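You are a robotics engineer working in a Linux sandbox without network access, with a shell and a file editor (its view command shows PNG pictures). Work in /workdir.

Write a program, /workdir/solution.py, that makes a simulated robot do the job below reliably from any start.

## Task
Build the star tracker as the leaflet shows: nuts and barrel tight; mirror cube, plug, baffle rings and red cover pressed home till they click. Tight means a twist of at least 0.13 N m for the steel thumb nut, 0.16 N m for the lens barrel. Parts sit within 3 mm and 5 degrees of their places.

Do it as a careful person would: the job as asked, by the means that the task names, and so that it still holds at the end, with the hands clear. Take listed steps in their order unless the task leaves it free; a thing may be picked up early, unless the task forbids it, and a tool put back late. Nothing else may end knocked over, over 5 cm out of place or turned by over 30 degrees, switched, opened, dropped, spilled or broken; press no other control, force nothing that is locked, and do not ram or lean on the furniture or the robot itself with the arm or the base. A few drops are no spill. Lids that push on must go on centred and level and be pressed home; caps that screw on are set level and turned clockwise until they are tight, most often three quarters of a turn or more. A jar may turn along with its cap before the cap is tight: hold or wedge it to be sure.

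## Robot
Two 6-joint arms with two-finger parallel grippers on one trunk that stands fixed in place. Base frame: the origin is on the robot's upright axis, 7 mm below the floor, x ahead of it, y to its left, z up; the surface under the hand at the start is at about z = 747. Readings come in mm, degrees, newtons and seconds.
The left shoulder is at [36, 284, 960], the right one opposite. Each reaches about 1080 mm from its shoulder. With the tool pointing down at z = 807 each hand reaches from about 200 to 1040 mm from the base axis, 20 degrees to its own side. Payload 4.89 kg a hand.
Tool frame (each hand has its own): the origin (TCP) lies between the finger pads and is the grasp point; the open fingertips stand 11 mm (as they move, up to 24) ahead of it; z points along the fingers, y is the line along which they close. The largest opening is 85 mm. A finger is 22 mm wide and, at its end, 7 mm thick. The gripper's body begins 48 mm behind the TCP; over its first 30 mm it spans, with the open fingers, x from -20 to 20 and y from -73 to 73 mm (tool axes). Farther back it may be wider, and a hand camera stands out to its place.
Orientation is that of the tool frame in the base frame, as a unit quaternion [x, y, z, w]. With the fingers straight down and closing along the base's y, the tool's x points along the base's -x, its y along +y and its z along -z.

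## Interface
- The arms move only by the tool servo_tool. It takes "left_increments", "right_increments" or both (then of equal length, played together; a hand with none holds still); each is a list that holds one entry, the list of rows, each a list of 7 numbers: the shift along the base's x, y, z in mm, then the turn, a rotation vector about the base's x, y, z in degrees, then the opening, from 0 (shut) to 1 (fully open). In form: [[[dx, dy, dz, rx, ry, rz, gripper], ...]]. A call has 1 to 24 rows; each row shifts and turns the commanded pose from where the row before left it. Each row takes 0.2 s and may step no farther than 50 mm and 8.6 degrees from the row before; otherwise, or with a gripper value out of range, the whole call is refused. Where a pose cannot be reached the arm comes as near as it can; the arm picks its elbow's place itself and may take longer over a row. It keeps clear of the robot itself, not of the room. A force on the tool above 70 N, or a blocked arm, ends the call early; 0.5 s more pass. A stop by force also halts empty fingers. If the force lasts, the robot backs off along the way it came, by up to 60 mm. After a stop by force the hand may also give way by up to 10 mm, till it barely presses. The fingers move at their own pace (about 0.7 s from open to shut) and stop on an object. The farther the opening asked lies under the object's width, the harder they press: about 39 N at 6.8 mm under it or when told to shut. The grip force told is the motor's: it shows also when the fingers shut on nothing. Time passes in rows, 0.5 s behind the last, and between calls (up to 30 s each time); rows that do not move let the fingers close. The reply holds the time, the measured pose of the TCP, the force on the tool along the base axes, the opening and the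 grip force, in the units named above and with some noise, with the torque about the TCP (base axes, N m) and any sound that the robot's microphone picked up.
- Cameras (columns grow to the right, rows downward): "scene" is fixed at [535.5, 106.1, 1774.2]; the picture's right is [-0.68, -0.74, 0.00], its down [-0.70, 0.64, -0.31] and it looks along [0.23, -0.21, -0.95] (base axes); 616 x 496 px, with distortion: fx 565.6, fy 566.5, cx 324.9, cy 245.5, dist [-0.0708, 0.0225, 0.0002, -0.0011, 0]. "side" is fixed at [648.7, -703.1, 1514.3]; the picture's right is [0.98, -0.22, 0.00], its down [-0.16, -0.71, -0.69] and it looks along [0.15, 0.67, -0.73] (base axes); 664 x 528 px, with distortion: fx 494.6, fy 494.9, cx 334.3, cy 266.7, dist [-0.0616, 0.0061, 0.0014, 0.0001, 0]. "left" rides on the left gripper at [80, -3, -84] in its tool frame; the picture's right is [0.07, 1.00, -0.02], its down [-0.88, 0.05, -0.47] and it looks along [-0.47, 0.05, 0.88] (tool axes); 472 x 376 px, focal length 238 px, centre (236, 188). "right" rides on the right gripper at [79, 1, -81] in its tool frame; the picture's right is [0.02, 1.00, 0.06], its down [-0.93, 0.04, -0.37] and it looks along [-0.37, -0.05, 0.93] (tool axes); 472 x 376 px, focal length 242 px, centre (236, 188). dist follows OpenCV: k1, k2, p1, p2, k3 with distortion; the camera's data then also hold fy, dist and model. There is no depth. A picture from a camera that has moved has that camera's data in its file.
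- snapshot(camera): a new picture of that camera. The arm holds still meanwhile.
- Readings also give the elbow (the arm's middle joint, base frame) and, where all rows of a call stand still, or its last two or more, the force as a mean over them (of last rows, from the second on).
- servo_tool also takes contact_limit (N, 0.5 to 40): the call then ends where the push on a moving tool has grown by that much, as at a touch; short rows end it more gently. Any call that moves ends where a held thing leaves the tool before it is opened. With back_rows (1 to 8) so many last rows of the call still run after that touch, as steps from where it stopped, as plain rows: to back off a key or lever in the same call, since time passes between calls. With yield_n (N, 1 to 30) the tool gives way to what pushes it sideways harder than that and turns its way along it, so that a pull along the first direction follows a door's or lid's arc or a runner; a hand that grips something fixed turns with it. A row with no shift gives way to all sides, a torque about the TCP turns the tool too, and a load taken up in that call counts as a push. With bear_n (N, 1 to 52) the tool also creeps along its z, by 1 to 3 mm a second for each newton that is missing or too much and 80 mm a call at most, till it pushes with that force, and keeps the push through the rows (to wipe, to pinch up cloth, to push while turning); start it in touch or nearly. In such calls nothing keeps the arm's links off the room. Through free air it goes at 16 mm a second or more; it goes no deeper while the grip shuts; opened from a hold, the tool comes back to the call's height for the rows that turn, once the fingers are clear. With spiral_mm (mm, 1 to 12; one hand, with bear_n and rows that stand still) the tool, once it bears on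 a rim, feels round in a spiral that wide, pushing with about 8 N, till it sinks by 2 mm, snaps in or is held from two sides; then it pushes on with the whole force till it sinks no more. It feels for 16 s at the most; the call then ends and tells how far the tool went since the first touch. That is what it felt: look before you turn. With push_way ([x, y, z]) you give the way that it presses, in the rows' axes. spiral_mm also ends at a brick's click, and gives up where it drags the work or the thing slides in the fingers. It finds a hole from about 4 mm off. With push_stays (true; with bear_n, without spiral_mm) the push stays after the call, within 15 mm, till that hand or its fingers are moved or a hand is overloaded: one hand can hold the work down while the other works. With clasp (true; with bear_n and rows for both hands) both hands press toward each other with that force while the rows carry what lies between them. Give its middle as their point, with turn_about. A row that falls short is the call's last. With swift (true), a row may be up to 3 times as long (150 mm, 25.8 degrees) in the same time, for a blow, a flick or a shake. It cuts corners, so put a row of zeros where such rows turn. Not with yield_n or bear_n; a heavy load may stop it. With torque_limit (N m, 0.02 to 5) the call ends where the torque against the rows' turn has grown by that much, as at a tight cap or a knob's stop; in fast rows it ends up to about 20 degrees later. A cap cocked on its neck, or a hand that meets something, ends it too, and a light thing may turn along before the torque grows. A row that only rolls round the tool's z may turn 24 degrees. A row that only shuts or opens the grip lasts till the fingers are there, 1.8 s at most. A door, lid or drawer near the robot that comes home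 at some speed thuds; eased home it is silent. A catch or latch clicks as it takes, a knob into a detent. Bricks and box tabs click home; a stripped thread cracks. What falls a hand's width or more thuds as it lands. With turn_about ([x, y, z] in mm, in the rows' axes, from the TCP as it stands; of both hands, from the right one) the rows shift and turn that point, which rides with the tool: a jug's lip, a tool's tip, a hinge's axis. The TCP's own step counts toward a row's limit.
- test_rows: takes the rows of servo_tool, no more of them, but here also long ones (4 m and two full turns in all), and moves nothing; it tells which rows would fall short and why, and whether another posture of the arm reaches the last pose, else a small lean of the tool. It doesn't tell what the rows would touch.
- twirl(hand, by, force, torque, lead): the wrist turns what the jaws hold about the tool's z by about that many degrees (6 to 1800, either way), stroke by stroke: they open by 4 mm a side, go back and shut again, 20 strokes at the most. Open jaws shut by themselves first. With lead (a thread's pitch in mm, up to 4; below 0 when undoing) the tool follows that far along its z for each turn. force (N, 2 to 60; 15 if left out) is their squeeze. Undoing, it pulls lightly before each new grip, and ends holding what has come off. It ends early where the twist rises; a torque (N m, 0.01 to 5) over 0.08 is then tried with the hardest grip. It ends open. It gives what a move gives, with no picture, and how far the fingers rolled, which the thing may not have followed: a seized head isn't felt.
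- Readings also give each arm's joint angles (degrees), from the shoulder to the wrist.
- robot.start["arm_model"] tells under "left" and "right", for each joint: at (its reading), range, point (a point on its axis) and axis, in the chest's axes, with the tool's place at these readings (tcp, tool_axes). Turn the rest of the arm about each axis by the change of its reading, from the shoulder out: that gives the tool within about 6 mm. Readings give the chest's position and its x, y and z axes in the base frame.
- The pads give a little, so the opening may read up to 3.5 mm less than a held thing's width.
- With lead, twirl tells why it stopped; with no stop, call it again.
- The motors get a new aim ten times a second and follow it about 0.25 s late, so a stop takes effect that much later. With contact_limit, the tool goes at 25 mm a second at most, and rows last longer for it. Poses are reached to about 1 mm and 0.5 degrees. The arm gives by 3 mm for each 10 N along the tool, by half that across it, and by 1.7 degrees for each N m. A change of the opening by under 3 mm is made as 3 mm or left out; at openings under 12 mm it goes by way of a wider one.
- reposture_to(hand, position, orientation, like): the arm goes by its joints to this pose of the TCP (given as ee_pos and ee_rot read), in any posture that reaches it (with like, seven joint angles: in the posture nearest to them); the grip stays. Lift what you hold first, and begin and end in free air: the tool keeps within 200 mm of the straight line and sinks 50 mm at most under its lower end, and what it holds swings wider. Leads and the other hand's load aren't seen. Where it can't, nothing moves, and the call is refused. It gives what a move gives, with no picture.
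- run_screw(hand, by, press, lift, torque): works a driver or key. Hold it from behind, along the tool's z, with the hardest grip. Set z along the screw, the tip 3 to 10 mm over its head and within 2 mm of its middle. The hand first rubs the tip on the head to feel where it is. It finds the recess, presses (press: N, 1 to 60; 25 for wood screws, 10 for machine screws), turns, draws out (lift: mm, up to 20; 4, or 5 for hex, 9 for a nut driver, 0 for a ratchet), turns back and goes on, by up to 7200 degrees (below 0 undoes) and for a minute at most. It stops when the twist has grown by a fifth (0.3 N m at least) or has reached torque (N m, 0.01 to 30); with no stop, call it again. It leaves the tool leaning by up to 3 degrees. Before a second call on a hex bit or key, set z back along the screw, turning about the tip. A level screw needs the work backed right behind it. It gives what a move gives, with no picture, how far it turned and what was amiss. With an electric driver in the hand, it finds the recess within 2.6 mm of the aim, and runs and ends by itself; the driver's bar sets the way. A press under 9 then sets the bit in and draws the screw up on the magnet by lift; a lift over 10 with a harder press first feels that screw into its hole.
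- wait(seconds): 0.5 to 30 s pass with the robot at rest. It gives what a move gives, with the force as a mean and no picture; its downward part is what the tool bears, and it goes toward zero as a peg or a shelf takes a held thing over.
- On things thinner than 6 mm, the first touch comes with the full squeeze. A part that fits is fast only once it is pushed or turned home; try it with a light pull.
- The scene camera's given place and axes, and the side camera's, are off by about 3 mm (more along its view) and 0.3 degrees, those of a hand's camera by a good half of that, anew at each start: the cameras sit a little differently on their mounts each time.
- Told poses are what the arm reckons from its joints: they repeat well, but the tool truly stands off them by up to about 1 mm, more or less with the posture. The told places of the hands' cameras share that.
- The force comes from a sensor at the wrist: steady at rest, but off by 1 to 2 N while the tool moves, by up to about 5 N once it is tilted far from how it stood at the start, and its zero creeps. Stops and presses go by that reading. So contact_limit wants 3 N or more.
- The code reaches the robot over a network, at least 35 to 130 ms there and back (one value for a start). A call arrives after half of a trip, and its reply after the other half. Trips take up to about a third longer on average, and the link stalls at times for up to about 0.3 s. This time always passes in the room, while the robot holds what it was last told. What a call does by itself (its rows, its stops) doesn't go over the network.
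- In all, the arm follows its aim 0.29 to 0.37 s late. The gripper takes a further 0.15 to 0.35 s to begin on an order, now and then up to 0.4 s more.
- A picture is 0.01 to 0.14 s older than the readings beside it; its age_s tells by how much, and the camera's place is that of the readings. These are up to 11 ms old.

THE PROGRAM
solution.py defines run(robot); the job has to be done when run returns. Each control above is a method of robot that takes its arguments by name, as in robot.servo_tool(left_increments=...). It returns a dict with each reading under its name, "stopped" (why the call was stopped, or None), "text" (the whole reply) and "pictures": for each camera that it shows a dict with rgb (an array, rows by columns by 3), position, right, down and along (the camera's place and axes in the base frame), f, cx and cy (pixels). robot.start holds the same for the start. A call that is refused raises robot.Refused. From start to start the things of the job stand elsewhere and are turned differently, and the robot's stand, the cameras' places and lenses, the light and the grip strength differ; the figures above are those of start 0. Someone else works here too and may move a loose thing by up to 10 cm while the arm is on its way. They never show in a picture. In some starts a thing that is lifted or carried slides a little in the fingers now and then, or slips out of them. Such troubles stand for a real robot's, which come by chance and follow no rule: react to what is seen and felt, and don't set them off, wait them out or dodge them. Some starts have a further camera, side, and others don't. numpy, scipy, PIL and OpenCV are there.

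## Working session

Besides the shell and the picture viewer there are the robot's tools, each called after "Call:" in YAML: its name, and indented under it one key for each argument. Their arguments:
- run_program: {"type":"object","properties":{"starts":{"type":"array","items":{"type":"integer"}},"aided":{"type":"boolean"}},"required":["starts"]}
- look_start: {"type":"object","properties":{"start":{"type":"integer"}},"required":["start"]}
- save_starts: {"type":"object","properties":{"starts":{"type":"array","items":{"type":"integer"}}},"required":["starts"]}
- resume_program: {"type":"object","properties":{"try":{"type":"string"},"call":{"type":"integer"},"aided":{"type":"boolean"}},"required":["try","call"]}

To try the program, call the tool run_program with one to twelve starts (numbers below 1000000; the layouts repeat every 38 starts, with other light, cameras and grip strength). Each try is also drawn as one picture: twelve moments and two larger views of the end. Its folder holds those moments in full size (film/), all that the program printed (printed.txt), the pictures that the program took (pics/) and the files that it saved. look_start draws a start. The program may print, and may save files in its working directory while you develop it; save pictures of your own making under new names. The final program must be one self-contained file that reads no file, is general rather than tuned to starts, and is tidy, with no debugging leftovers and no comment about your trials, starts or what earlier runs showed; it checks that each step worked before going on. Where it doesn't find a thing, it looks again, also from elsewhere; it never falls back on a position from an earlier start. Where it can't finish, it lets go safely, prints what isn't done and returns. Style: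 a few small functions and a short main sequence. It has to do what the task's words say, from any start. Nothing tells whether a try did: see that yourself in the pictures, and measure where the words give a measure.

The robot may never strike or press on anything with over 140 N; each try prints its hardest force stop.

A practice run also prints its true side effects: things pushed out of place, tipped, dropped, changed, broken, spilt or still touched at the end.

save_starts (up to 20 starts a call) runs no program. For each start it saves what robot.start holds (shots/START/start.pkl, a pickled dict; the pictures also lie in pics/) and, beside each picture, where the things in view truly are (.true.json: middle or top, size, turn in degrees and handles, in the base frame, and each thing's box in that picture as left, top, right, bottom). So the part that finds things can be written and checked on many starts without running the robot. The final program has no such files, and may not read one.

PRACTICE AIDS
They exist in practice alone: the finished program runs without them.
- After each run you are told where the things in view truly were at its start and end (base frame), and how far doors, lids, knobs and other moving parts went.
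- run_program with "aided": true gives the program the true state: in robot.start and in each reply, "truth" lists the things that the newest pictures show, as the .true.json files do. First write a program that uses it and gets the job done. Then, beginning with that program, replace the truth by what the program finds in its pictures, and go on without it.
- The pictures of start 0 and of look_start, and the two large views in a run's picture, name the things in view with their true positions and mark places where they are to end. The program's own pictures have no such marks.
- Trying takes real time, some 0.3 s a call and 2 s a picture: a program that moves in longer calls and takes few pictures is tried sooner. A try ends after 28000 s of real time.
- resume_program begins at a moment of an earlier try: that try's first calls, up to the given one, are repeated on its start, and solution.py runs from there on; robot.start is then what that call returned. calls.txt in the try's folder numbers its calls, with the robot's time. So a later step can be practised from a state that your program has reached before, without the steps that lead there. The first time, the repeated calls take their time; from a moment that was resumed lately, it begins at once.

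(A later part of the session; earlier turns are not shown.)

```bash
cd /workdir && cat src/a_motion.py src/b_models.py
```

```text
"""Builds the star tracker with two arms, guided by the hand cameras and by touch."""
from collections import namedtuple
from itertools import product

import cv2
import numpy as np
from scipy import ndimage
from scipy.optimize import linear_sum_assignment
from scipy.spatial.transform import Rotation as Rot

UP = np.array([0.0, 0.0, 1.0])
DOWN = Rot.from_quat([0, 1, 0, 0])
STILL = [0.0] * 6
FULL_OPENING = 85.0
ROUGH_TABLE, ROUGH_SCALE = 742.0, 0.96  # first guesses only; both are measured
SURE = 0.45  # the score from which a close view counts as showing a part
ATTEMPTS = 10
CRUISE = 105.0  # at this height over the table an empty hand clears any loose part
WRIST_ROOM = 95.0  # the wrist stays this far above the TCP, and so off the table
AROUND = np.array([[0, 0, 0], [4, 0, 0], [-4, 0, 0], [0, 4, 0], [0, -4, 0]], float)
WIDE_SPANS = (8, 6, 4, 3, 2, 1.5)  # how many pixels away an edge is looked for, round by round
ANY_ATTITUDE = dict(shift=(4, 4, 4), tilt=(12, 12, 12), spans=(8, *WIDE_SPANS))
GIVE = 0.45  # mm by which the commanded pose runs ahead of the tool for each newton of a press


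class Trouble(Exception):
    """A step did not work."""


def wrap(angle, period=360.0):
    return (angle + period / 2) % period - period / 2


def turn(yaw):
    return Rot.from_euler("z", yaw, degrees=True)


def heading(yaw):
    return np.array([np.cos(np.radians(yaw)), np.sin(np.radians(yaw)), 0.0])


def slant(way):
    """The angle between a unit vector and the upright."""
    return float(np.degrees(np.arccos(np.clip(way[2], -1, 1))))


def level_distance(a, b):
    return np.linalg.norm((a - b)[..., :2], axis=-1)


def tool(yaw, pitch=0.0):
    """Fingers down and camera behind the heading `yaw`; pitch swings the fingers forward."""
    return turn(yaw) * Rot.from_euler("y", -pitch, degrees=True) * DOWN


def tip_lead(opening):
    """How far the fingertips stand ahead of the TCP."""
    return float(np.interp(opening, [0, 17, 34, 51, 68, 85], [23.8, 24.1, 23.0, 20.9, 16.7, 11.0]))


class Arm:
    """One arm, moved by absolute poses."""

    def __init__(self, robot, name):
        self.robot, self.name, self.reply = robot, name, robot.start
        model = robot.start["arm_model"][name]
        joints = np.array(model["point"] + [model["tcp"]])
        self.shoulder = joints[0] + robot.start["chest position"]
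        across = np.array(model["axis"][1])
        self.side_step = (joints[5] - joints[0]) @ across
        self.wrist, self.hand = np.abs(np.array(model["axis"][5:]) @ (joints[7] - joints[5]))
        links = np.diff(joints[2:5], axis=0)
        self.length = np.linalg.norm(links - np.outer(links @ across, across), axis=1).sum()
        self.opening, self.strain, self.heard = FULL_OPENING, np.zeros(3), ""

    pos = property(lambda self: np.array(self.reply[self.name + "_ee_pos"]))
    rot = property(lambda self: Rot.from_quat(self.reply[self.name + "_ee_rot"]))
    force = property(lambda self: np.array(self.reply[self.name + "_ft_force"]))
    yaw = property(lambda self: self.lean_and_yaw(self.pos, self.rot)[3])
    width = property(lambda self: self.reply[self.name + "_grip_width"])

    def posture(self, pos, rot):
        """The arm's spare reach (mm), its bearing and the wrist's roll (degrees) at a pose."""
        x, _, z = rot.as_matrix().T
        wrist = pos - self.hand * z - self.shoulder
        bearing = np.degrees(np.arctan2(wrist[1], wrist[0])
                             - np.arcsin(self.side_step / np.hypot(*wrist[:2])))
        ahead = np.cross(z, heading(bearing + 90))
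        ahead /= np.linalg.norm(ahead)
        end = wrist - self.wrist * ahead
        roll = np.degrees(np.arctan2(np.cross(ahead, x) @ z, -ahead @ x))
        spare = self.length - np.hypot(end @ heading(bearing), end[2])
        return spare if (end + self.shoulder - pos)[2] > WRIST_ROOM else -np.inf, bearing, roll

    def reaches(self, pos, rot, spare=8.0):
        room, _, roll = self.posture(np.asarray(pos, float), rot)
        return room >= spare and abs(roll) < 168

    def lean_and_yaw(self, pos, rot):
        """Splits an orientation into a lean and a yaw within the wrist's range."""
        lean = Rot.align_vectors([rot.apply(UP)], [-UP])[0]
        yaw = (lean.inv() * rot * DOWN.inv()).as_rotvec(degrees=True)[2]
        bearing = self.posture(pos, rot)[1]
        return np.r_[lean.as_rotvec(degrees=True), bearing + wrap(yaw - bearing)]

    def poses_between(self, start, end, step, swing=8.0):
        """Evenly spaced poses that follow `start` and lead to `end`."""
        first, last = (np.r_[pos, self.lean_and_yaw(pos, rot)] for pos, rot in (start, end))
        change = last - first
        count = int(max(np.linalg.norm(change[:3]) / step, (np.linalg.norm(change[3:6]) + abs(change[6])) / swing))
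        return [(way[:3], Rot.from_rotvec(way[3:6], degrees=True) * tool(way[6]))
                for way in np.linspace(first, last, count + 2)[1:]]

    def rows_through(self, goals, step):
        poses = [(self.pos, self.rot)]
        for goal in goals:
            poses += self.poses_between(poses[-1], goal, step, 8.3)
        return [[*(pos - start), *(rot * before.inv()).as_rotvec(degrees=True)]
                for (start, before), (pos, rot) in zip(poses, poses[1:])]

    def play(self, rows, **options):
        """Plays rows at the present opening; gives the reason if they were stopped."""
        if np.any(rows) and self.strain.any():
            rows, self.strain = [[*-self.strain, 0, 0, 0]] + rows, np.zeros(3)
        rows = [[float(v) for v in row] + [min(1.0, self.opening / FULL_OPENING)] for row in rows]
        for i in range(0, len(rows), 24):
            try:
                self.reply = self.robot.servo_tool(**{self.name + "_increments": [rows[i:i + 24]]}, **options)
            except self.robot.Refused as refusal:
                raise Trouble(f"a move was refused: {refusal}") from None
            self.heard += str(self.reply.get("heard", ""))
            if self.reply["stopped"] or "out of reach" in self.reply["text"]:
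                break
        return self.reply["stopped"]

    def follow(self, goals, step=40.0):
        stopped = self.play(self.rows_through(goals, step))
        if stopped or np.linalg.norm(self.pos - goals[-1][0]) > 15:
            raise Trouble(f"the {self.name} arm fell short: {stopped or 'out of reach'}")

    def move(self, pos, rot=None, step=40.0):
        self.follow([(pos, self.rot if rot is None else rot)], step)

    def touch(self, shift, limit=4.0, step=3.0):
        """Goes gently until the tool meets something; tells whether it did."""
        return bool(self.play(self.rows_through([(self.pos + shift, self.rot)], step), contact_limit=limit))

    def press(self, force, way=-UP, shift=np.zeros(3), **options):
        """Pushes with a force along `way`, and keeps pushing until the next move."""
        self.strain = np.zeros(3)
        relaxed = self.play([[*shift, 0, 0, 0]] + [STILL] * 5, bear_n=force, push_way=[float(v) for v in way], **options)
        self.strain = (0 if relaxed or options else GIVE * force) * way

    def relax(self):
        """Takes back what is left of a press."""
        strain, self.strain = self.strain, np.zeros(3)
        if strain.any():
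            self.play([[*-strain, 0, 0, 0]])

    def roll(self, angle, rate, **options):
        """Turns the upright tool anticlockwise, at most `rate` degrees a row."""
        count = int(abs(angle) / rate) + 1
        return self.play([[0, 0, 0, 0, 0, angle / count]] * count, **options)

    def jaws(self, opening):
        self.opening = float(opening)
        self.play([STILL])


# ---------------------------------------------------------------- shapes of the parts

class Solid:
    """An upright cylinder (size: diameter) or box (size: two sides); with no height, an outline."""

    def __init__(self, size, low, high=None, at=(0, 0), colour=None, foot=False):
        self.round = np.isscalar(size)
        self.half = np.broadcast_to(size, 2) / 2
        self.low, self.high = low, low if high is None else high
        self.at, self.colour, self.foot, self.plan = np.array([*at, 0.0]), colour, foot, self
        self.radius = np.hypot(*at) + self.half[0] if self.round else np.linalg.norm(np.abs(at) + self.half)
        sides = np.array([heading(a) for a in np.arange(0, 360, 15 if self.round else 90)])
        extent = self.half[0] * 0.99 if self.round else np.abs(sides[:, :2]) @ self.half
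        self.faces = np.vstack([sides, UP, -UP])
        self.limits = np.r_[sides @ self.at + extent, self.high, -self.low] - 0.1

    def moved(self, x, y, z):
        size = 2 * self.half[0] if self.round else 2 * self.half
        return Solid(size, self.low + z, self.high + z, self.at[:2] + [x, y],
                     self.colour if self.colour == "gold" else None, self.foot)

    def rim(self, gap):
        """Points round the outline at height zero, and the outline's direction at each."""
        if self.round:
            a = np.linspace(0, 2 * np.pi, max(10, int(2 * np.pi * self.half[0] / gap)), endpoint=False)
            out = np.c_[np.cos(a), np.sin(a), 0 * a]
            return self.at + out * self.half[0], np.cross(UP, out)
        points, ways = [], []
        corners = self.corners()
        for a, b in zip(corners, np.roll(corners, -1, axis=0)):
            length = np.linalg.norm(b - a)
            points += list(np.linspace(a, b, max(4, int(length / gap)))[1:-1])
            ways += [(b - a) / length] * (len(points) - len(ways))
        return np.array(points), np.array(ways)

    def skin(self):
        """Points round the foot and the top."""
        return np.vstack([self.rim(8)[0] + height * UP for height in (self.low, self.high)])

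    def gap_to(self, points):
        """The level distance from the outline, below zero inside it."""
        off = np.abs(points - self.at)[..., :2]
        return np.linalg.norm(off, axis=-1) - self.half[0] if self.round else (off - self.half).max(axis=-1)

    def corners(self):
        return self.at + np.array([[1, 1, 0], [-1, 1, 0], [-1, -1, 0], [1, -1, 0]]) * [*self.half, 0]

    def edges(self, eye, gap):
        points, ways = self.rim(gap)
        found = [(points + self.high * UP, ways)] + self.foot * [(points + self.low * UP, ways)]
        posts = self.corners()
        if self.round:
            to_eye = (eye - self.at)[:2]
            spread = np.arccos(min(1.0, self.half[0] / np.hypot(*to_eye)))
            posts = [self.at + self.half[0] * heading(np.degrees(np.arctan2(*to_eye[::-1]) + side * spread))
                     for side in (-1, 1) if spread > 0.5]
        levels = np.arange(self.high - gap, self.low + gap / 2, -gap)
        found += [(post + np.outer(levels, UP), np.tile(UP, (len(levels), 1))) for post in posts]
        return np.vstack([p for p, _ in found]), np.vstack([w for _, w in found])

    def hides(self, points, eye):
        if self.high == self.low:
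            return np.zeros(len(points), bool)
        rate = (eye - points) @ self.faces.T + 1e-9
        reach = (self.limits - points @ self.faces.T) / rate
        return np.where(rate < 0, reach, 0).max(axis=1) < np.where(rate > 0, reach, 1).min(axis=1)


class Bulk(Solid):
    """A solid that takes up room but shows no edges."""

    def edges(self, eye, gap):
        return np.zeros((0, 3)), np.zeros((0, 3))


class Rim(Solid):
    """A thin wall round an open inside."""

    def gap_to(self, points):
        return np.abs(super().gap_to(points) + 2) - 2


class Lying(Solid):
    """A solid whose axis lies along x, `lift` above the ground."""

    def __init__(self, size, low, high, lift, colour=None):
        super().__init__(size, low, high, (lift, 0), foot=True)
        self.plan = Solid((high - low, 2 * self.half[1]), lift, at=((low + high) / 2, 0), colour=colour)

    def moved(self, x, y, z):
        """The room that it takes up there, turned to lie along y."""
        lift, radius = self.at[0] + z, self.half[0]
        return Bulk(2 * self.plan.half[::-1], lift - radius, lift + radius, (x, y + self.plan.at[0]))

    def skin(self):
        return super().skin()[:, ::-1]

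    def edges(self, eye, gap):
        return tuple(a[:, ::-1] for a in super().edges(eye[::-1], gap))

    def hides(self, points, eye):
        return super().hides(points[:, ::-1], eye[::-1])


class Shape:
    """A part at its nominal size; it looks the same after a turn of `period` (0: any turn)."""

    def __init__(self, period, *solids):
        self.period, self.solids = period, solids
        self.faces = [solid.plan for solid in solids if solid.plan.colour]
        self.radius = max(solid.plan.radius for solid in solids)
        self.tops = np.array([solid.skin()[:, 2].max() for solid in solids])
        self.skin = np.vstack([solid.skin() for solid in solids])

    def edges(self, eye, gap):
        found = [solid.edges(eye, gap) for solid in self.solids]
        points, ways = np.vstack([p for p, _ in found]), np.vstack([w for _, w in found])
        seen = ~self.hides(points, eye)
        return points[seen], ways[seen]

    def hides(self, points, eye):
        return np.any([solid.hides(points, eye) for solid in self.solids], axis=0)


class Body:
    """A shape at a place."""

    def __init__(self, shape, pos, rot, scale=1.0):
        self.shape, self.pos, self.rot, self.scale = shape, np.array(pos, float), rot, scale

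    yaw = property(lambda self: float(np.degrees(np.arctan2(*self.rot.apply([1, 0, 0])[1::-1]))))
    lean = property(lambda self: slant(self.rot.apply(UP)))
    upright = property(lambda self: self.lean < 0.01)
    skin = property(lambda self: self.at(self.shape.skin))
    middle = property(lambda self: self.at((self.shape.skin.min(axis=0) + self.shape.skin.max(axis=0)) / 2))

    def at(self, local):
        return self.pos + self.scale * self.rot.apply(local)

    def local(self, points):
        return self.rot.inv().apply(points - self.pos) / self.scale

    def hides(self, points, eye):
        return self.shape.hides(self.local(points), self.local(eye))

    def edges(self, view, gap):
        """Points along the edges that a view shows, and the edge's direction at each."""
        points, ways = self.shape.edges(self.local(view.eye), gap)
        seen = view.sees(self.at(points))
        return self.at(points)[seen], self.rot.apply(ways)[seen]

    def gaps(self, points):
        """For each solid and point: how far the point lies beside it, and how far above it."""
        local = self.local(points)
        beside = np.array([solid.plan.gap_to(local) for solid in self.shape.solids])
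        return self.scale * beside, self.scale * (local[:, 2] - self.shape.tops[:, None])

    def carried(self, pos, rot):
        """This body, given in a frame, as seen from where that frame has the pose."""
        return Body(self.shape, pos + rot.apply(self.pos), rot * self.rot, self.scale)

    def relative_to(self, pos, rot):
        return self.carried(-rot.inv().apply(pos), rot.inv())

    def flipped(self):
        """This body, turned end over end about the middle of its first solid."""
        pivot = self.at(self.shape.solids[0].skin().mean(axis=0))
        return Body(self.shape, 2 * pivot - self.pos, self.rot * DOWN, self.scale)

    def block(self):
        """An upright body that takes up at least the same room."""
        if self.lean < 5:
            return self
        size = 2 * level_distance(self.skin, self.middle).max()
        return Body(Shape(0, Bulk(size, 0, (self.skin - self.middle)[:, 2].max())), self.middle, turn(0))


def gripper_shape(opening):
    """The fingers and their links in the tool's frame, a little oversize."""
    tip, solids = tip_lead(opening), [Solid((76, 80), -120, -58), Solid((42, 150), -120, -46)]
    for side in (-1, 1):
        solids += [Solid((25, 11), tip - 40, tip + 2, (0, side * (opening / 2 + 4))),
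                   Solid((25, 16), tip - 40, tip - 12, (0, side * (opening / 2 + 8))),
                   Solid((42, 34), -60, tip - 36, (0, side * (opening / 2 + 13)))]
    return Shape(180, *solids)


def gripper_points(opening, closed_to=None):
    """Points on the underside of the fingers, links, body, wrist and camera, in the tool's frame."""
    half, tip = opening / 2, tip_lead(closed_to or opening)
    rings = [(11, (closed_to or opening) / 2 + 1, tip), (11, half + 7, tip), (11, half + 12, tip - 14),
             (20, half + 28, tip - 36), (20, 64 + half / 5, -36), (38, 20, -58), (45, 30, -150), (55, 40, -250)]
    points = [(x * i, y * j, z) for x, y, z in rings for i in (-1, -0.5, 0, 0.5, 1) for j in (-1, 1)]
    return np.array(points + [(x, y, -66) for x in (60, 85, 110) for y in (-25, 0, 25)], float)


def spigot(diameter, height, bore):
    return Solid(diameter, 0, height, foot=True), Solid(bore, 0)


def cell_shape(colour):
    return Shape(0, Solid(36.1, 6.1, 16.1, colour=colour, foot=True), Solid(30.3, 16.1), *spigot(27, 6, 22))


def ring_shape(diameter):
    return Shape(0, Solid(diameter + 0.3, 7.8, 22.1, colour="steel", foot=True),
                 Solid(diameter - 6, 22.1, colour="any"), *spigot(diameter - 10.5, 7.7, diameter - 15))


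def tray_shape(sides):
    return Shape(180, Rim(sides, TRAY_RIM))


# ---------------------------------------------------------------- the parts, in the leaflet's order

# The fingers close across `width`, their tips `tip` above the part's underside; the grip repeats every `period`.
Grip = namedtuple("Grip", "width tip period yaw x", defaults=(0, 0, 0))
# `seat` and `yaw` are in the housing's frame. A part enters its seat `entry` away from it,
# and stands `proud` of it until it is clicked in or screwed down to `twist`.
Part = namedtuple("Part", "name shape grips seat entry proud clicks twist yaw", defaults=(None, 0, 0, False, 0, 0))

TRAY_FLOOR, TRAY_RIM = 4.3, 12.5
HOUSING = Part("housing", Shape(
    360, Solid((169.2, 99.3), 0, 7.9, colour="any"), Solid((95.5, 55.8), 8, 40.2, colour="gold"),
    Solid((32, 23.4), 8, 30, (-63.8, 0), "gold"), Solid((8, 8), 30, 37.7, (-68, 0)),
    Bulk(5, 40, 66, (-38, 0)), Bulk(5, 40, 66, (38, 0))),
    [Grip(56, 21, 180)])
BOARD = Part("detector board", Shape(
    180, Solid((44.3, 36.3), 0, 1.6, colour="green"), Solid((18.3, 18.3), 2, 14, colour="steel", foot=True),
    Solid((11.5, 11.5), 14.1, colour="any")),
    [Grip(18, 6.5, 90)], (0, 0, 35.2), 5)
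MOUNT = Part("lens mount", Shape(
    180, Solid((96.2, 52.3), 0, 11.9, colour="gold"), Solid(35.8, 12, 20, colour="any"), Solid(29.2, 20),
    Solid(5.2, 11.9, at=(38, 0)), Solid(5.2, 11.9, at=(-38, 0))),
    [Grip(52, 2.5, 180), Grip(35.5, 13.5)], (0, 0, 40.2), 26)
NUT_SHAPE = Shape(0, Solid(17.2, 8.6, 19, colour="steel", foot=True), Solid(5, 19, colour="any"), *spigot(10, 8.6, 5))
NUTS = [Part(name + " thumb nut", NUT_SHAPE, [Grip(18, 11)], (x, 0, 52.2), 14, 6, twist=0.13)
        for name, x in (("far", -38), ("near", 38))]
PLUG = Part("plug", Shape(
    360, Lying(16.4, -13, 8, 8, "gold"), Lying((16, 16), 3.5, 8, 8), Lying(14, 8, 16.5, 8, "any"),
    Lying(4.2, 16.5, 23, 8, "any")),
    [Grip(16, 2.5, 360, 0, -2), Grip(16, 2.5, 360, 180, -2), Grip(37, 2.5, 180, 90, 5)],
    (24.4, -44.5, 16), 8, clicks=True, yaw=90)
CUBE = Part("mirror cube", Shape(90, Solid((18.4, 18.4), 0.5, 18.1, colour="mirror", foot=True)),
            [Grip(18, 9.5, 90)], (-68, 0, 30), 8, 1.5, clicks=True)
CELLS = [Part(colour + " lens cell", cell_shape(colour), [Grip(36, 7.5)], (0, 0, 54.6 + 11 * i), 6)
         for i, colour in enumerate(("purple", "green", "blue", "red"))]
BARREL = Part("lens barrel", Shape(
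    0, Solid(44.7, 0, 62.1, colour="black", foot=True), Solid(37.5, 62, colour="any"), Solid(40.5, 0)),
    [Grip(45, 42)], (0, 0, 52.6), 51, 4, twist=0.16)
KNURL = Solid(45.5, 36, 46)  # the band that tells the barrel's top from its foot
RINGS = [Part(size + " baffle ring", ring_shape(45 + 4 * i), [Grip(45 + 4 * i, 9.5)], (0, 0, 108.6 + 16 * i), 6, 1.5, True)
         for i, size in enumerate(("smallest", "small", "large", "largest"))]
COVER = Part("red cover", Shape(0, Solid(57, 6.3, 15, colour="red", foot=True), *spigot(50.5, 6.3, 46.5)),
             [Grip(57, 7.5)], (0, 0, 172.8), 6, 1.5, clicks=True)

STEPS = [BOARD, MOUNT, *NUTS, PLUG, CUBE, *CELLS, BARREL, *RINGS, COVER]
# Parts that may be taken for each other from afar; those easiest to recognise come first.
FAMILIES = [[MOUNT], [COVER], RINGS, [BOARD, *CELLS], [BARREL], [PLUG, *NUTS, CUBE]]
```

```bash
cd /workdir && cat src/c_vision.py
```

```text
# ---------------------------------------------------------------- seeing

class View:
    """A picture, its camera, and the bodies that stand in its way."""

    def __init__(self, picture, trim=None, screens=()):
        self.picture, self.screens = picture, list(screens)
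        self.trim = np.zeros(6) if trim is None else trim
        self.told_axes = np.array([picture[k] for k in ("right", "down", "along")], float)
        self.image = cv2.GaussianBlur(np.asarray(picture["rgb"], np.float32), (0, 0), 0.6)
        self.edge_field = edge_field(self.image)

    axes = property(lambda self: Rot.from_rotvec(-self.trim[3:]).as_matrix() @ self.told_axes)
    eye = property(lambda self: self.picture["position"] + self.trim[:3] @ self.told_axes)

    def project(self, points):
        cam = self.picture
        q = (points - self.eye) @ self.axes.T
        x, y = (q[..., i] / np.maximum(q[..., 2], 1.0) for i in (0, 1))
        if cam.get("dist") is not None:
            k1, k2, p1, p2, k3 = cam["dist"]
            r = np.minimum(x * x + y * y, 1.5)
            gain = 1 + r * (k1 + r * (k2 + r * k3))
            x, y = (x * gain + 2 * p1 * x * y + p2 * (r + 2 * x * x),
                    y * gain + 2 * p2 * x * y + p1 * (r + 2 * y * y))
        return np.stack([cam["f"] * x + cam["cx"], cam.get("fy", cam["f"]) * y + cam["cy"]], axis=-1) - 0.5

    def sample(self, pixels, image=None):
        pixels = pixels.astype(np.float32)
        return cv2.remap(self.image if image is None else image, pixels[..., 0], pixels[..., 1],
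                         cv2.INTER_CUBIC, borderMode=cv2.BORDER_REPLICATE)

    def frames(self, pixels, margin=4):
        return np.all((pixels > margin) & (pixels < np.array(self.image.shape[1::-1]) - margin), axis=-1)

    def sees(self, points):
        seen = self.frames(self.project(points))
        for body in self.screens:
            seen &= ~body.hides(points, self.eye)
        return seen


def match_edges(body, view, span):
    """For the body's visible edge points: place, pixels moved per mm, miss in pixels, contrast."""
    points, ways = body.edges(view, 1.5)
    if not len(points):
        return points, points, np.zeros(0), np.zeros(0)
    pixels = view.project(points)
    slope = np.stack([view.project(points + 0.1 * e) - pixels for e in np.eye(3)], axis=-1) / 0.1
    along = np.einsum("nij,nj->ni", slope, ways)
    along /= np.linalg.norm(along, axis=1, keepdims=True) + 1e-9
    normal = along[:, ::-1] * [1, -1]
    steps = np.arange(-span - 1.0, span + 1.01, 0.5)
    line = pixels[:, None] + steps[:, None] * normal[:, None]
    colours = np.mean([view.sample(line + k * along[:, None]) for k in (-1.2, 0, 1.2)], axis=0)
    contrast = np.linalg.norm(colours[:, 2:] - colours[:, :-2], axis=-1)
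    before, here, after = contrast[:, :-2], contrast[:, 1:-1], contrast[:, 2:]
    merit = np.where((here >= before) & (here >= after), here, 0) * np.exp(-(steps[2:-2] / span) ** 2)
    best = np.arange(len(points)), merit.argmax(axis=1)
    shift = 0.25 * (after - before)[best] / np.maximum((2 * here - before - after)[best], 1e-6)
    miss = steps[2:-2][best[1]] + np.clip(shift, -0.25, 0.25)
    return points, np.einsum("ni,nij->nj", normal, slope), miss, np.where(merit[best] > 0, here[best], 0)


def edge_weight(miss, contrast, span):
    return contrast ** 2 / (contrast ** 2 + 12.0 ** 2) / (1 + (miss / (0.25 * span)) ** 2)


def fit(body, views, shift=(3, 3, 0), tilt=(0, 0, 5), axes=np.eye(3), scale=0.0, trim=(0,) * 6,
        spans=(4, 3, 2, 2, 1.5, 1.5)):
    """Moves the body onto its edges in the views; gives the share of its edges that are there.

    shift (mm) and tilt (degrees) along the rows of `axes`, scale, and the camera's trim
    (in the same axes as the trim itself) say how uncertain each value is.
    """
    doubt = np.r_[shift, np.radians(tilt), scale, trim]
    total = np.zeros(13)
    for span in spans:
        rows, misses, contrasts = [], [], []
        for view in views:
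            points, pull, miss, contrast = match_edges(body, view, span)
            arm = points - body.pos
            rows.append(np.c_[pull @ axes.T, np.cross(arm, pull) @ axes.T, (arm * pull).sum(axis=1) / body.scale,
                              -pull @ view.axes.T, -np.cross(points - view.eye, pull) @ view.axes.T])
            misses.append(miss)
            contrasts.append(contrast)
        rows, miss, contrast = np.vstack(rows) * doubt, np.concatenate(misses), np.concatenate(contrasts)
        if len(miss) < 8:
            return 0.0
        weighted = rows.T * edge_weight(miss, contrast, span)
        step = np.linalg.solve(weighted @ rows + np.eye(13), weighted @ miss - total)
        total += step
        step *= doubt
        body.pos = body.pos + step[:3] @ axes
        body.rot = Rot.from_rotvec(step[3:6] @ axes) * body.rot
        body.scale += step[6]
        views[0].trim += step[7:]
    return float(np.mean((np.abs(miss) < 0.8) & (contrast > 6)))


def alignment(body, views):
    """How well the edges in the views run along the body's own; mere texture gives about zero."""
    marks = [0.0]
    for view in views:
        points, ways = body.edges(view, 1.5)
        if len(points):
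            pixels = view.project(points)
            angles = 2 * np.arctan2(*(view.project(points + ways) - pixels).T)
            cos, sin = (view.sample(pixels[None], field)[0] for field in view.edge_field)
            marks += list(cos * np.cos(angles) + sin * np.sin(angles))
    return max(0.0, np.mean(marks))


def best_offer(offers):
    return max(offers, key=lambda offer: offer[0], default=(0.0, None))


def best_fit(body, view, offsets=AROUND, **options):
    """Fits from several first guesses, as edges that run side by side can mislead: (support, body)."""
    guesses = [Body(body.shape, body.at(offset), body.rot, body.scale) for offset in offsets]
    return best_offer((fit(guess, [view], **options), guess) for guess in guesses)


HUES = {"red": (0, 25, 0.45), "gold": (44, 22, 0.25), "green": (138, 40, 0.25), "blue": (221, 20, 0.55),
        "purple": (268, 24, 0.35)}


def ramp(value, low, high):
    return np.clip((value - low) / (high - low), 0, 1)


def likeness(image, colour):
    """For each pixel, how well it passes for the colour (0 to 1)."""
    hue, saturation, value = cv2.split(cv2.cvtColor(np.clip(image, 1, 255) / 255, cv2.COLOR_RGB2HSV))
    saturation *= value / (value + 0.03)
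    if colour in HUES:
        middle, spread, vivid = HUES[colour]
        return np.exp(-(wrap(hue - middle) / spread) ** 4) * ramp(saturation, 0.6 * vivid, 1.2 * vivid)
    shade = {"steel": ramp(value, 0.2, 0.6), "black": ramp(value, 0.6, 0.15)}.get(colour, 1.0)
    return ramp(saturation, 0.5, 0.25) * shade


def edge_field(image):
    """Edge directions, as cosine and sine of the doubled angle; they fade where contrast is low."""
    dx, dy = (cv2.Sobel(image, cv2.CV_32F, *order, scale=1 / 8) for order in ((0, 1), (1, 0)))
    xx, yy, xy = (dx * dx).sum(axis=2), (dy * dy).sum(axis=2), (dx * dy).sum(axis=2)
    return (yy - xx) / (xx + yy + 30), -2 * xy / (xx + yy + 30)


def level_grid(centre, half, cell, z):
    steps = np.arange(-int(half / cell), int(half / cell) + 1) * cell
    return np.stack(np.meshgrid(centre[0] + steps, centre[1] + steps, [z], indexing="ij"), axis=-1)[:, :, 0]


def correlate(field, kernel):
    return cv2.filter2D(field.astype(np.float32), -1, kernel.astype(np.float32), borderType=cv2.BORDER_CONSTANT)


def peaks(field, apart, count):
    found = np.argwhere((field == ndimage.maximum_filter(field, int(apart))) & (field > 0.03))
    return [tuple(p) for p in found[np.argsort(-field[tuple(found.T)])[:count]]]


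def face_kernels(face, covers, pose, cell):
    """Templates of a top face seen from above: two for its outline, one for its colour."""
    grid = level_grid((0, 0), pose.scale * face.radius + 6, cell, 0)
    points, ways = face.rim(cell / 2)
    spots = tuple((np.round(pose.at(points)[:, :2] / cell).astype(int) + len(grid) // 2).T)
    x, y, _ = pose.rot.apply(ways).T
    kernels = np.zeros((3, *grid.shape[:2]))
    np.add.at(kernels[0], spots, (x * x - y * y) / len(x))
    np.add.at(kernels[1], spots, 2 * x * y / len(x))
    local = pose.local(grid.reshape(-1, 3)).reshape(grid.shape)
    gap = face.gap_to(local)
    inside = np.all([gap < 0] + [other.gap_to(local) > 0 for other in covers], axis=0)
    around = (gap > 2) & (gap < 6)
    kernels[2] = inside / max(1, inside.sum()) - (face.colour != "mirror") * 0.6 * around / around.sum()
    return kernels


def score_maps(shape, view, grid, scale, cell, blend=False):
    """Yields each yaw with the shape's score all over the grid; blended, one score for all yaws."""
    faces, layers = shape.faces, []
    for face in faces:
        pixels = view.project(grid + scale * face.high * UP)
        image = view.sample(pixels)
        layers.append(np.array([*edge_field(image), likeness(image, face.colour)]) * view.frames(pixels, 1))
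    yaws = np.arange(0, shape.period or 1, max(4.0, np.degrees(1.5 * cell / shape.radius)))
    templates = [[face_kernels(face, faces[i + 1:], Body(shape, np.zeros(3), turn(yaw), scale), cell)
                  for i, face in enumerate(faces)] for yaw in yaws[::1 + blend]]
    if blend:
        templates = [[np.mean(kernels, axis=0) for kernels in zip(*templates)]]
    for yaw, template in zip(yaws, templates):
        terms = []
        for face, layer, kernels in zip(faces, layers, template):
            terms.append(correlate(layer[0], kernels[0]) + correlate(layer[1], kernels[1]) + 0.2 * blend)
            if face.colour != "any":
                terms.append(correlate(layer[2], kernels[2]))
        yield yaw, np.prod(np.clip(terms, 0.02, 1), axis=0) ** (1 / len(terms))


def search(shape, view, centres, slack, floor, scale, cell, count=1):
    """The likeliest places, within `slack` of the centres, of a shape standing on `floor`: (score, body)."""
    half = shape.radius + slack + 6
    grid = np.vstack([level_grid(centre, half, cell, floor) for centre in centres])
    best, best_yaw = 0, 0
    for yaw, score in score_maps(shape, view, grid, scale, cell):
        best, best_yaw = np.maximum(best, score), np.where(score > best, yaw, best_yaw)
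    best = best * np.tile(np.abs(level_grid((0, 0), half, cell, 0)).max(axis=-1) <= slack, (len(centres), 1))
    return [(float(best[p]), Body(shape, grid[p], turn(best_yaw[p]), scale)) for p in peaks(best, 24 / cell, count)]


def attitudes(shape):
    """The ways in which a shape may come to lie: any for a round one, else leaning by up to 40 degrees."""
    leans = [Rot.from_rotvec(np.arccos(z) * heading(137.5 * i)) for i, z in enumerate(np.linspace(1, -1, 140))
             if z > 0.75 or not shape.period]
    return [lean * turn(yaw) for lean in leans for yaw in np.arange(0, shape.period or 1, min(20, 600 / shape.radius))]


def edge_bins(view):
    """For each pixel and each of eight directions, how clearly an edge nearby runs that way."""
    cos, sin = view.edge_field
    bins = np.dstack([np.maximum(0, cos * np.cos(a) + sin * np.sin(a)) ** 2 for a in np.arange(8) * np.pi / 4])
    bins = cv2.GaussianBlur(cv2.dilate(bins, np.ones((5, 5))), (0, 0), 1.5)
    return bins - 0.5 * bins.mean(axis=-1, keepdims=True)


def wall_points(body):
    """A few points inside the wall of a body's first solid, which show its colour from any side."""
    foot, top = np.split(body.at(body.shape.solids[0].skin()), 2)
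    return 0.45 * (foot + top)[::len(top) // 6] + 0.1 * body.middle


def colour_match(body, views):
    wall = wall_points(body)
    colours = np.hstack([view.sample(view.project(wall)[None])[:, view.sees(wall)] for view in views])
    return likeness(colours, body.shape.solids[0].colour).mean() if colours.size else 0.0


def rough_scores(body, shifts, view, bins, colours):
    """How well the body's edges and colour suit a view after each of the shifts."""
    def cells(points):
        pixels = view.project(points + shifts[:, None]).round().astype(int)
        return tuple(np.clip(pixels[..., 1 - i], 0, colours.shape[i] - 1) for i in (0, 1))

    points, ways = body.shape.edges(body.local(view.eye), 3)
    chosen = np.linspace(0, len(points) - 1, 32).astype(int)
    points, ways = body.at(points[chosen]), body.rot.apply(ways[chosen])
    across, down = (view.project(points + ways) - view.project(points)).T
    edges = bins[(*cells(points), (np.arctan2(across, down) * 8 / np.pi).round().astype(int) % 8)].mean(axis=1)
    colour = colours[cells(wall_points(body))].mean(axis=1)
    return edges * (0.3 + colour) * view.frames(view.project(body.middle + shifts))


def search_tumbled(shape, views, spots, scale, count):
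    """The likeliest poses of a shape that lies in any attitude, its lowest point level with one of the spots."""
    fields = [(view, edge_bins(view), likeness(view.image, shape.solids[0].plan.colour)) for view in views]
    centre, bodies = spots.mean(axis=0), [Body(shape, np.zeros(3), rot, scale) for rot in attitudes(shape)]
    for body in bodies:
        body.pos = centre - np.r_[body.middle[:2], body.skin[:, 2].min()]
    scores = np.array([sum(rough_scores(body, spots - centre, *field) for field in fields) for body in bodies])
    for _ in range(count):
        i, j = np.unravel_index(scores.argmax(), scores.shape)
        yield bodies[i].carried(spots[j] - centre, turn(0))
        close = np.linalg.norm(spots - spots[j], axis=1) < 16
        scores[:, close] *= FADE
        scores[i, close] = 0


def knurl_strength(barrel, views):
    """How much the brightness ripples where a barrel in this pose has its knurl."""
    ripples = [0.0]
    for view, height in product(views, np.linspace(KNURL.low, KNURL.high, 3)):
        ring = barrel.at(KNURL.rim(0.7)[0] + height * UP)
        shade = view.sample(view.project(ring)[None])[0].mean(axis=-1)
        ripples += list(np.abs(np.diff(shade, 2))[(view.sees(ring) & ~barrel.hides(ring, view.eye))[1:-1]])
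    return np.mean(ripples)


def large_patches(mask, share):
    """The patches of a mask that have at least this share of the largest one's area."""
    labels, _ = ndimage.label(mask)
    areas = np.bincount(labels.ravel())
    areas[0] = 0
    return (areas >= max(1, share * areas.max()))[labels]


def hull_of(mask):
    filled = np.zeros(mask.shape, np.uint8)
    if mask.any():
        cv2.fillConvexPoly(filled, cv2.convexHull(np.argwhere(mask)[:, ::-1]), 1)
    return filled > 0


class TableMap:
    """The table from above, as a fixed camera shows it."""
    CELL = 1.8

    def __init__(self, view, height):
        self.view, self.grid = view, level_grid((840, 0), 900, self.CELL, height)[260:-260]
        pixels = view.project(self.grid)
        image = np.clip(view.sample(pixels), 0, 255) * view.frames(pixels, 1)[..., None]
        red, green, blue = cv2.split(np.log(cv2.GaussianBlur(image, (0, 0), 1.0) + 1))
        tint = np.dstack([red - green, 1.6 * (blue - green)])
        mat = np.median(tint[(red < green - 0.2) & (blue < green + 0.15)], axis=0)
        alike = (np.linalg.norm(tint - mat, axis=-1) < 0.45 * np.linalg.norm(mat)) & (tint[..., 1] < mat[1] + 0.3)
        self.bare = large_patches(ndimage.binary_opening(alike, iterations=2), 0.05)
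        self.top = hull_of(self.bare)
        pale = self.top & ~self.bare & (np.abs(blue - red) < 0.5) & (red > np.median(green[self.bare]) - 0.2)
        self.leaflet = hull_of(large_patches(ndimage.binary_opening(ndimage.binary_closing(pale, iterations=3),
                                                                    iterations=8), 1.0))
        self.to_edge, self.to_leaflet = self.distance_to(~self.top), self.distance_to(self.leaflet)

    def distance_to(self, mask):
        return cv2.distanceTransform((~mask).astype(np.uint8), cv2.DIST_L2, 5) * self.CELL

    def read(self, field, points):
        index = np.round((np.asarray(points)[..., :2] - self.grid[0, 0, :2]) / self.CELL).astype(int)
        return field[tuple(np.moveaxis(np.clip(index, 0, np.array(field.shape) - 1), -1, 0))]

    def trays(self, housing):
        beside = housing.gaps(self.grid.reshape(-1, 3))[0].min(axis=0).reshape(self.bare.shape)
        covered = self.top & ~self.bare & ~self.leaflet & (beside > 10)
        labels, count = ndimage.label(ndimage.binary_opening(ndimage.binary_fill_holes(covered), iterations=10))
        boxes = [cv2.minAreaRect(self.grid[labels == i + 1][:, :2].astype(np.float32)) for i in range(count)]
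        return [Body(tray_shape(np.array(sides) - 1), [*middle, housing.pos[2]], turn(yaw))
                for middle, sides, yaw in boxes if min(sides) > 140]

    def find(self, shape, floor, scale, count=6):
        """The likeliest places of a shape on the table: (score, body)."""
        grid = self.grid * [1, 1, 0] + floor * UP
        _, rough = next(score_maps(shape, self.view, grid, scale, self.CELL, blend=True))
        spots = peaks(rough * (self.distance_to(self.top) < 15) * ~self.leaflet, 24 / self.CELL, count if shape.radius > 40 else 3 * count)
        return search(shape, self.view, [grid[p] for p in spots], 6 + shape.radius / 6, floor, scale,
                      1.2 + shape.radius / 80, count) if spots else []
```

```bash
cd /workdir && cat src/d_bench.py
```

```text
# ---------------------------------------------------------------- the hands and the bench

class Hand(Arm):
    """An arm with its camera and what it holds."""

    def __init__(self, robot, name):
        super().__init__(robot, name)
        self.rest = np.array([450, np.sign(self.shoulder[1]) * 550, 1000.0])
        self.trim = np.zeros(6)
        self.part = self.load = self.squeezed = None

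    held = property(lambda self: self.load.carried(self.pos, self.rot))
    grip_pitch = property(lambda self: slant(self.load.rot.apply(-UP)))
    resting = property(lambda self: np.linalg.norm(self.pos - self.rest) < 30)

    def view(self):
        picture = self.robot.snapshot(camera=self.name)["pictures"][self.name]
        return View(picture, self.trim, [Body(gripper_shape(self.width), self.pos, self.rot)])

    def points(self):
        """The undersides of the gripper and its load, in the tool's frame."""
        if self.part is None:
            return np.vstack([gripper_points(self.width), gripper_points(self.opening)])
        return np.vstack([gripper_points(self.width), self.load.skin])

    def pose_for(self, pos, rot):
        """The tool's pose that gives the load this pose."""
        rot = rot * self.load.rot.inv()
        return pos - rot.apply(self.load.pos), rot

    def has_load(self):
        return self.part is not None and abs(self.width - self.squeezed) < 3


def overlap(a, b):
    """Whether two bodies claim the same room."""
    return max(-one.gaps(other.at(other.shape.solids[0].plan.rim(4)[0] * share))[0].min()
               for one, other in ((a, b), (b, a)) for share in (0.3, 1)) > 5


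def spread_out(offers, apart):
    """The places of the offers, best first, but for those too near to a better one."""
    places = []
    for _, body in sorted(offers, key=lambda offer: -offer[0]):
        if all(level_distance(body.pos, place) > apart for place in places):
            places.append(body.pos)
    return places


def lookalikes(part):
    return next((parts for parts in (NUTS, CELLS, RINGS) if part in parts), [part])


class Bench:
    """What is known of the table and of the things on it."""

    def __init__(self, robot):
        self.robot, self.hands = robot, [Hand(robot, "left"), Hand(robot, "right")]
        self.table, self.scale, self.scene_trim = ROUGH_TABLE, ROUGH_SCALE, np.zeros(6)
        self.map, self.trays, self.bodies, self.surveyed = None, [], {}, False
        self.to_do, self.clues, self.snags = list(STEPS), {}, []
        self.seated = self.fitter = None

    housing = property(lambda self: self.bodies[HOUSING.name])

    def floor(self, pos):
        inside = any(Solid.gap_to(tray.shape.solids[0], tray.local(pos)) < 0 for tray in self.trays)
        return self.table + TRAY_FLOOR * inside

    def obstacles(self, near, but=None):
        return self.trays + [body.block() for name, body in self.bodies.items()
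                             if name != but and level_distance(body.pos, near) < body.shape.radius + 170]

    def clearance(self, points, but=None):
        """The least distance from the points to anything on the table."""
        lean = 0.5 * np.maximum(0, points[:, 2] - self.table)
        gaps = [np.maximum(beside, 3 * above).min()
                for beside, above in (body.gaps(points) for body in self.obstacles(points[0], but))]
        return min(gaps + [(self.map.read(self.map.to_leaflet, points) + lean).min() - 5])

    def headroom(self, points):
        """How far the points may sink before they are level with something near them."""
        heights = [above[beside < 16] for beside, above in (body.gaps(points) for body in self.obstacles(points[0]))]
        return np.concatenate(heights + [points[:, 2] - self.table - TRAY_FLOOR]).min()

    def travel(self, hand, pos, rot):
        """Moves a hand to a pose over whatever stands on the way; a load is carried low."""
        way = [(hand.pos, hand.rot)] + hand.poses_between((hand.pos, hand.rot), (pos, rot), 30)
        points, margin = hand.points(), 25 if hand.part is None else 12
        need = ndimage.maximum_filter1d([p[2] + margin - self.headroom(p + r.apply(points)) for p, r in way], 3)
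        need = np.minimum(np.maximum.accumulate(need), np.maximum.accumulate(need[::-1])[::-1])
        need = np.maximum(need, min(hand.pos[2], pos[2]))
        cruise = self.table + CRUISE * (hand.part is None and len(way) > 3)
        slope = 20.0 * np.arange(len(way))
        wish = np.maximum(cruise, np.maximum(hand.pos[2] - slope, pos[2] - slope[::-1]))
        way = [(next((high for high in (np.r_[p[:2], z] for z in np.arange(most, least, -10)) if hand.reaches(high, r, 4)),
                     np.r_[p[:2], least]), r) for (p, r), least, most in zip(way, need, wish)]
        hand.follow(way[:1] + way + way[-1:] + [(pos, rot)])

    def park(self, but=None):
        for hand in self.hands:
            if hand is not but and not hand.resting:
                self.travel(hand, hand.rest, tool(0))

    def photograph(self, camera="scene"):
        self.park()
        picture = self.robot.snapshot(camera=camera)["pictures"][camera]
        return TableMap(View(picture, self.scene_trim if camera == "scene" else None), self.table + 8)

    def look_round(self, hand, spot, heights):
        """Views of a spot from four sides, from as near to those heights over it as the hand gets."""
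        self.park(but=hand)
        hand.opening, views = FULL_OPENING, []
        bearing = hand.posture(spot, DOWN)[1]
        for swing, height in zip((120, 40, -40, -120), heights):
            pos, rot = spot + height * UP, tool(bearing + swing)
            for _ in range(60):
                pos[2] += max(0, 25 - self.headroom(pos + rot.apply(hand.points())))
                pos -= 10 * heading(bearing) * (not hand.reaches(pos, rot))
            self.travel(hand, pos, rot)
            views.append(hand.view())
        return views

    def sightings(self, table_map, part):
        """What looks like a part on a map, a tray being the likelier place: (score, body)."""
        offers = table_map.find(part.shape, self.table + TRAY_FLOOR, self.scale, 12)
        for _, body in offers:
            body.pos[2] = self.floor(body.pos)
        return [(score * (1 if body.pos[2] > self.table else 0.6), body) for score, body in offers
                if any(level_distance(body.pos, hand.shoulder) < 1150 for hand in self.hands)]

    def is_free(self, body):
        return not any(overlap(body, other) for other in self.bodies.values())

    def survey(self, table_map):
        """Shares out the free sightings on a map among the loose parts whose place is not known."""
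        for family in FAMILIES:
            parts = [part for part in family if part in self.to_do and part.name not in self.bodies]
            offers = [[offer for offer in self.sightings(table_map, part) if self.is_free(offer[1])] for part in parts]
            places = spread_out(sum(offers, []), 15)
            table = [[best_offer(offer for offer in row if level_distance(offer[1].pos, place) < 7.5)
                      for place in places] for row in offers]
            scores = np.reshape([score for row in table for score, _ in row], (len(parts), len(places)))
            for i, j in zip(*linear_sum_assignment(np.log(scores + 0.1), maximize=True)):
                if scores[i, j]:
                    self.bodies[parts[i].name] = table[i][j][1]
        self.surveyed = True

    def spot(self, shape, view, near, slack):
        """Looks for a shape in a close view: (score, body)."""
        offers = search(shape, view, [near], slack, near[2], self.scale, 0.6 + shape.radius / 100, 2)
        fits = [(score, *best_fit(body, view)) for score, body in offers]
        return best_offer((np.sqrt(score * support), body) for score, support, body in fits)

    def inspect(self, view, part):
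        """Measures a part and what lies round it from close by."""
        near = self.bodies[part.name].pos
        for tray in self.trays:
            if level_distance(tray.pos, near) < 250:
                fit(tray, [view], (4, 4, 0), (0, 0, 1), spans=(10, 7, 4, 3))
        for name, body in list(self.bodies.items()):
            if name not in (part.name, HOUSING.name) and level_distance(body.pos, near) < body.shape.radius + 55:
                score, found = self.spot(body.shape, view, body.pos, 10)
                if score > SURE:
                    self.bodies[name] = found
        score, found, best = best_offer((*self.spot(other.shape, view, near, 15), other)
                                        for other in lookalikes(part) if other in self.to_do)
        if score < SURE:
            self.lose(part, near)
            raise Trouble(f"the {part.name} is not where it seemed to be")
        if best.shape is not part.shape:
            self.lose(part, self.bodies.get(best.name, found).pos)
            self.bodies[best.name] = found
            raise Trouble(f"the {best.name} was taken for the {part.name}")
        self.bodies[part.name] = found

    def lose(self, part, near):
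        """Forgets where a part lies, but for a place to look for it."""
        self.bodies.pop(part.name, None)
        self.clues[part.shape] = near

    def resting_spots(self, part, near):
        """Where the underside of a part may have come to rest: on the ground, on another thing or in its seat."""
        ground = level_grid(near, 112, 4, self.table).reshape(-1, 3)
        spots = np.vstack([ground + height * UP for height in np.arange(2, 180, 6)])
        borne, free = spots[:, 2] < self.table + 3, True
        for body in self.obstacles(near):
            beside, above = body.gaps(spots)
            borne |= ((beside < 0.7 * part.shape.radius) & (np.abs(above + 4.5) < 7.5)).any(axis=0)
            free &= ((beside > 0) | (above > -12)).all(axis=0)
        return np.vstack([spots[borne & free], self.housing.at(part.seat)])

    def credit(self, part, body, views):
        """Fits a guess at a part's pose to the views; gives how far it can be believed: (score, body)."""
        score = fit(body, views, **ANY_ATTITUDE)
        lowest = min(body.skin, key=lambda point: point[2])
        score -= 0.04 * max(0, self.floor(lowest) - lowest[2] - 1.5)
        score -= 0.2 * any(np.linalg.norm(body.middle - other.middle) < 7 for other in self.bodies.values())
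        if part in CELLS:
            score *= ramp(colour_match(body, views), 0.05, 0.3)
        built = [self.housing.at(other.seat) for other in lookalikes(part) if other not in self.to_do]
        return score * all(np.linalg.norm(body.pos - seat) > 5 for seat in built), body

    def examine(self, part, near):
        """Looks from four sides for a part that may lie in any attitude: (score, body)."""
        near = np.r_[near[:2], self.table]
        hand = min(self.hands, key=lambda hand: level_distance(hand.shoulder, near) + 80 * hand.resting)
        views = self.look_round(hand, near, [95] * 4)
        guesses = search_tumbled(part.shape, views, self.resting_spots(part, near), self.scale)
        score, body = best_offer(self.credit(part, guess, views) for guess in guesses)
        if part is BARREL:
            body = max(body, body.flipped(), key=lambda barrel: knurl_strength(barrel, views))
        elif not part.shape.period:
            score, body = best_offer([(score, body), self.credit(part, body.flipped(), views)])
        floor = self.floor(body.pos)
        if body.lean < 5 and abs(body.pos[2] - floor) < 2.5:
            body = Body(part.shape, np.r_[body.pos[:2], floor], turn(body.yaw), self.scale)
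        return score, body

    def places_to_look(self, part):
        """Where a part was last, where the fixed cameras see something like it, and the trays."""
        if part.shape in self.clues:
            yield self.clues[part.shape]
        for camera in ("scene", "side"):
            if camera in self.robot.start["pictures"]:
                offers = self.sightings(self.photograph(camera), part)
                yield from spread_out([(score * (1 + self.is_free(body)), body) for score, body in offers], 80)[:2]
        yield from (tray.pos for tray in self.trays)

    def find(self, part):
        """Looks for a lost part until it is seen clearly, or else wherever it might be."""
        score, body = 0.0, None
        for near in self.places_to_look(part):
            score, body = best_offer([(score, body), self.examine(part, near)])
            if score > 0.6:
                break
        if score < 0.52:
            raise Trouble(f"the {part.name} cannot be seen")
        self.bodies = {name: other for name, other in self.bodies.items()
                       if name == HOUSING.name or np.linalg.norm(other.middle - body.middle) > 7}
        self.bodies[part.name] = body
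        if any(other.name not in self.bodies for other in self.to_do):
            self.survey(self.photograph())
```

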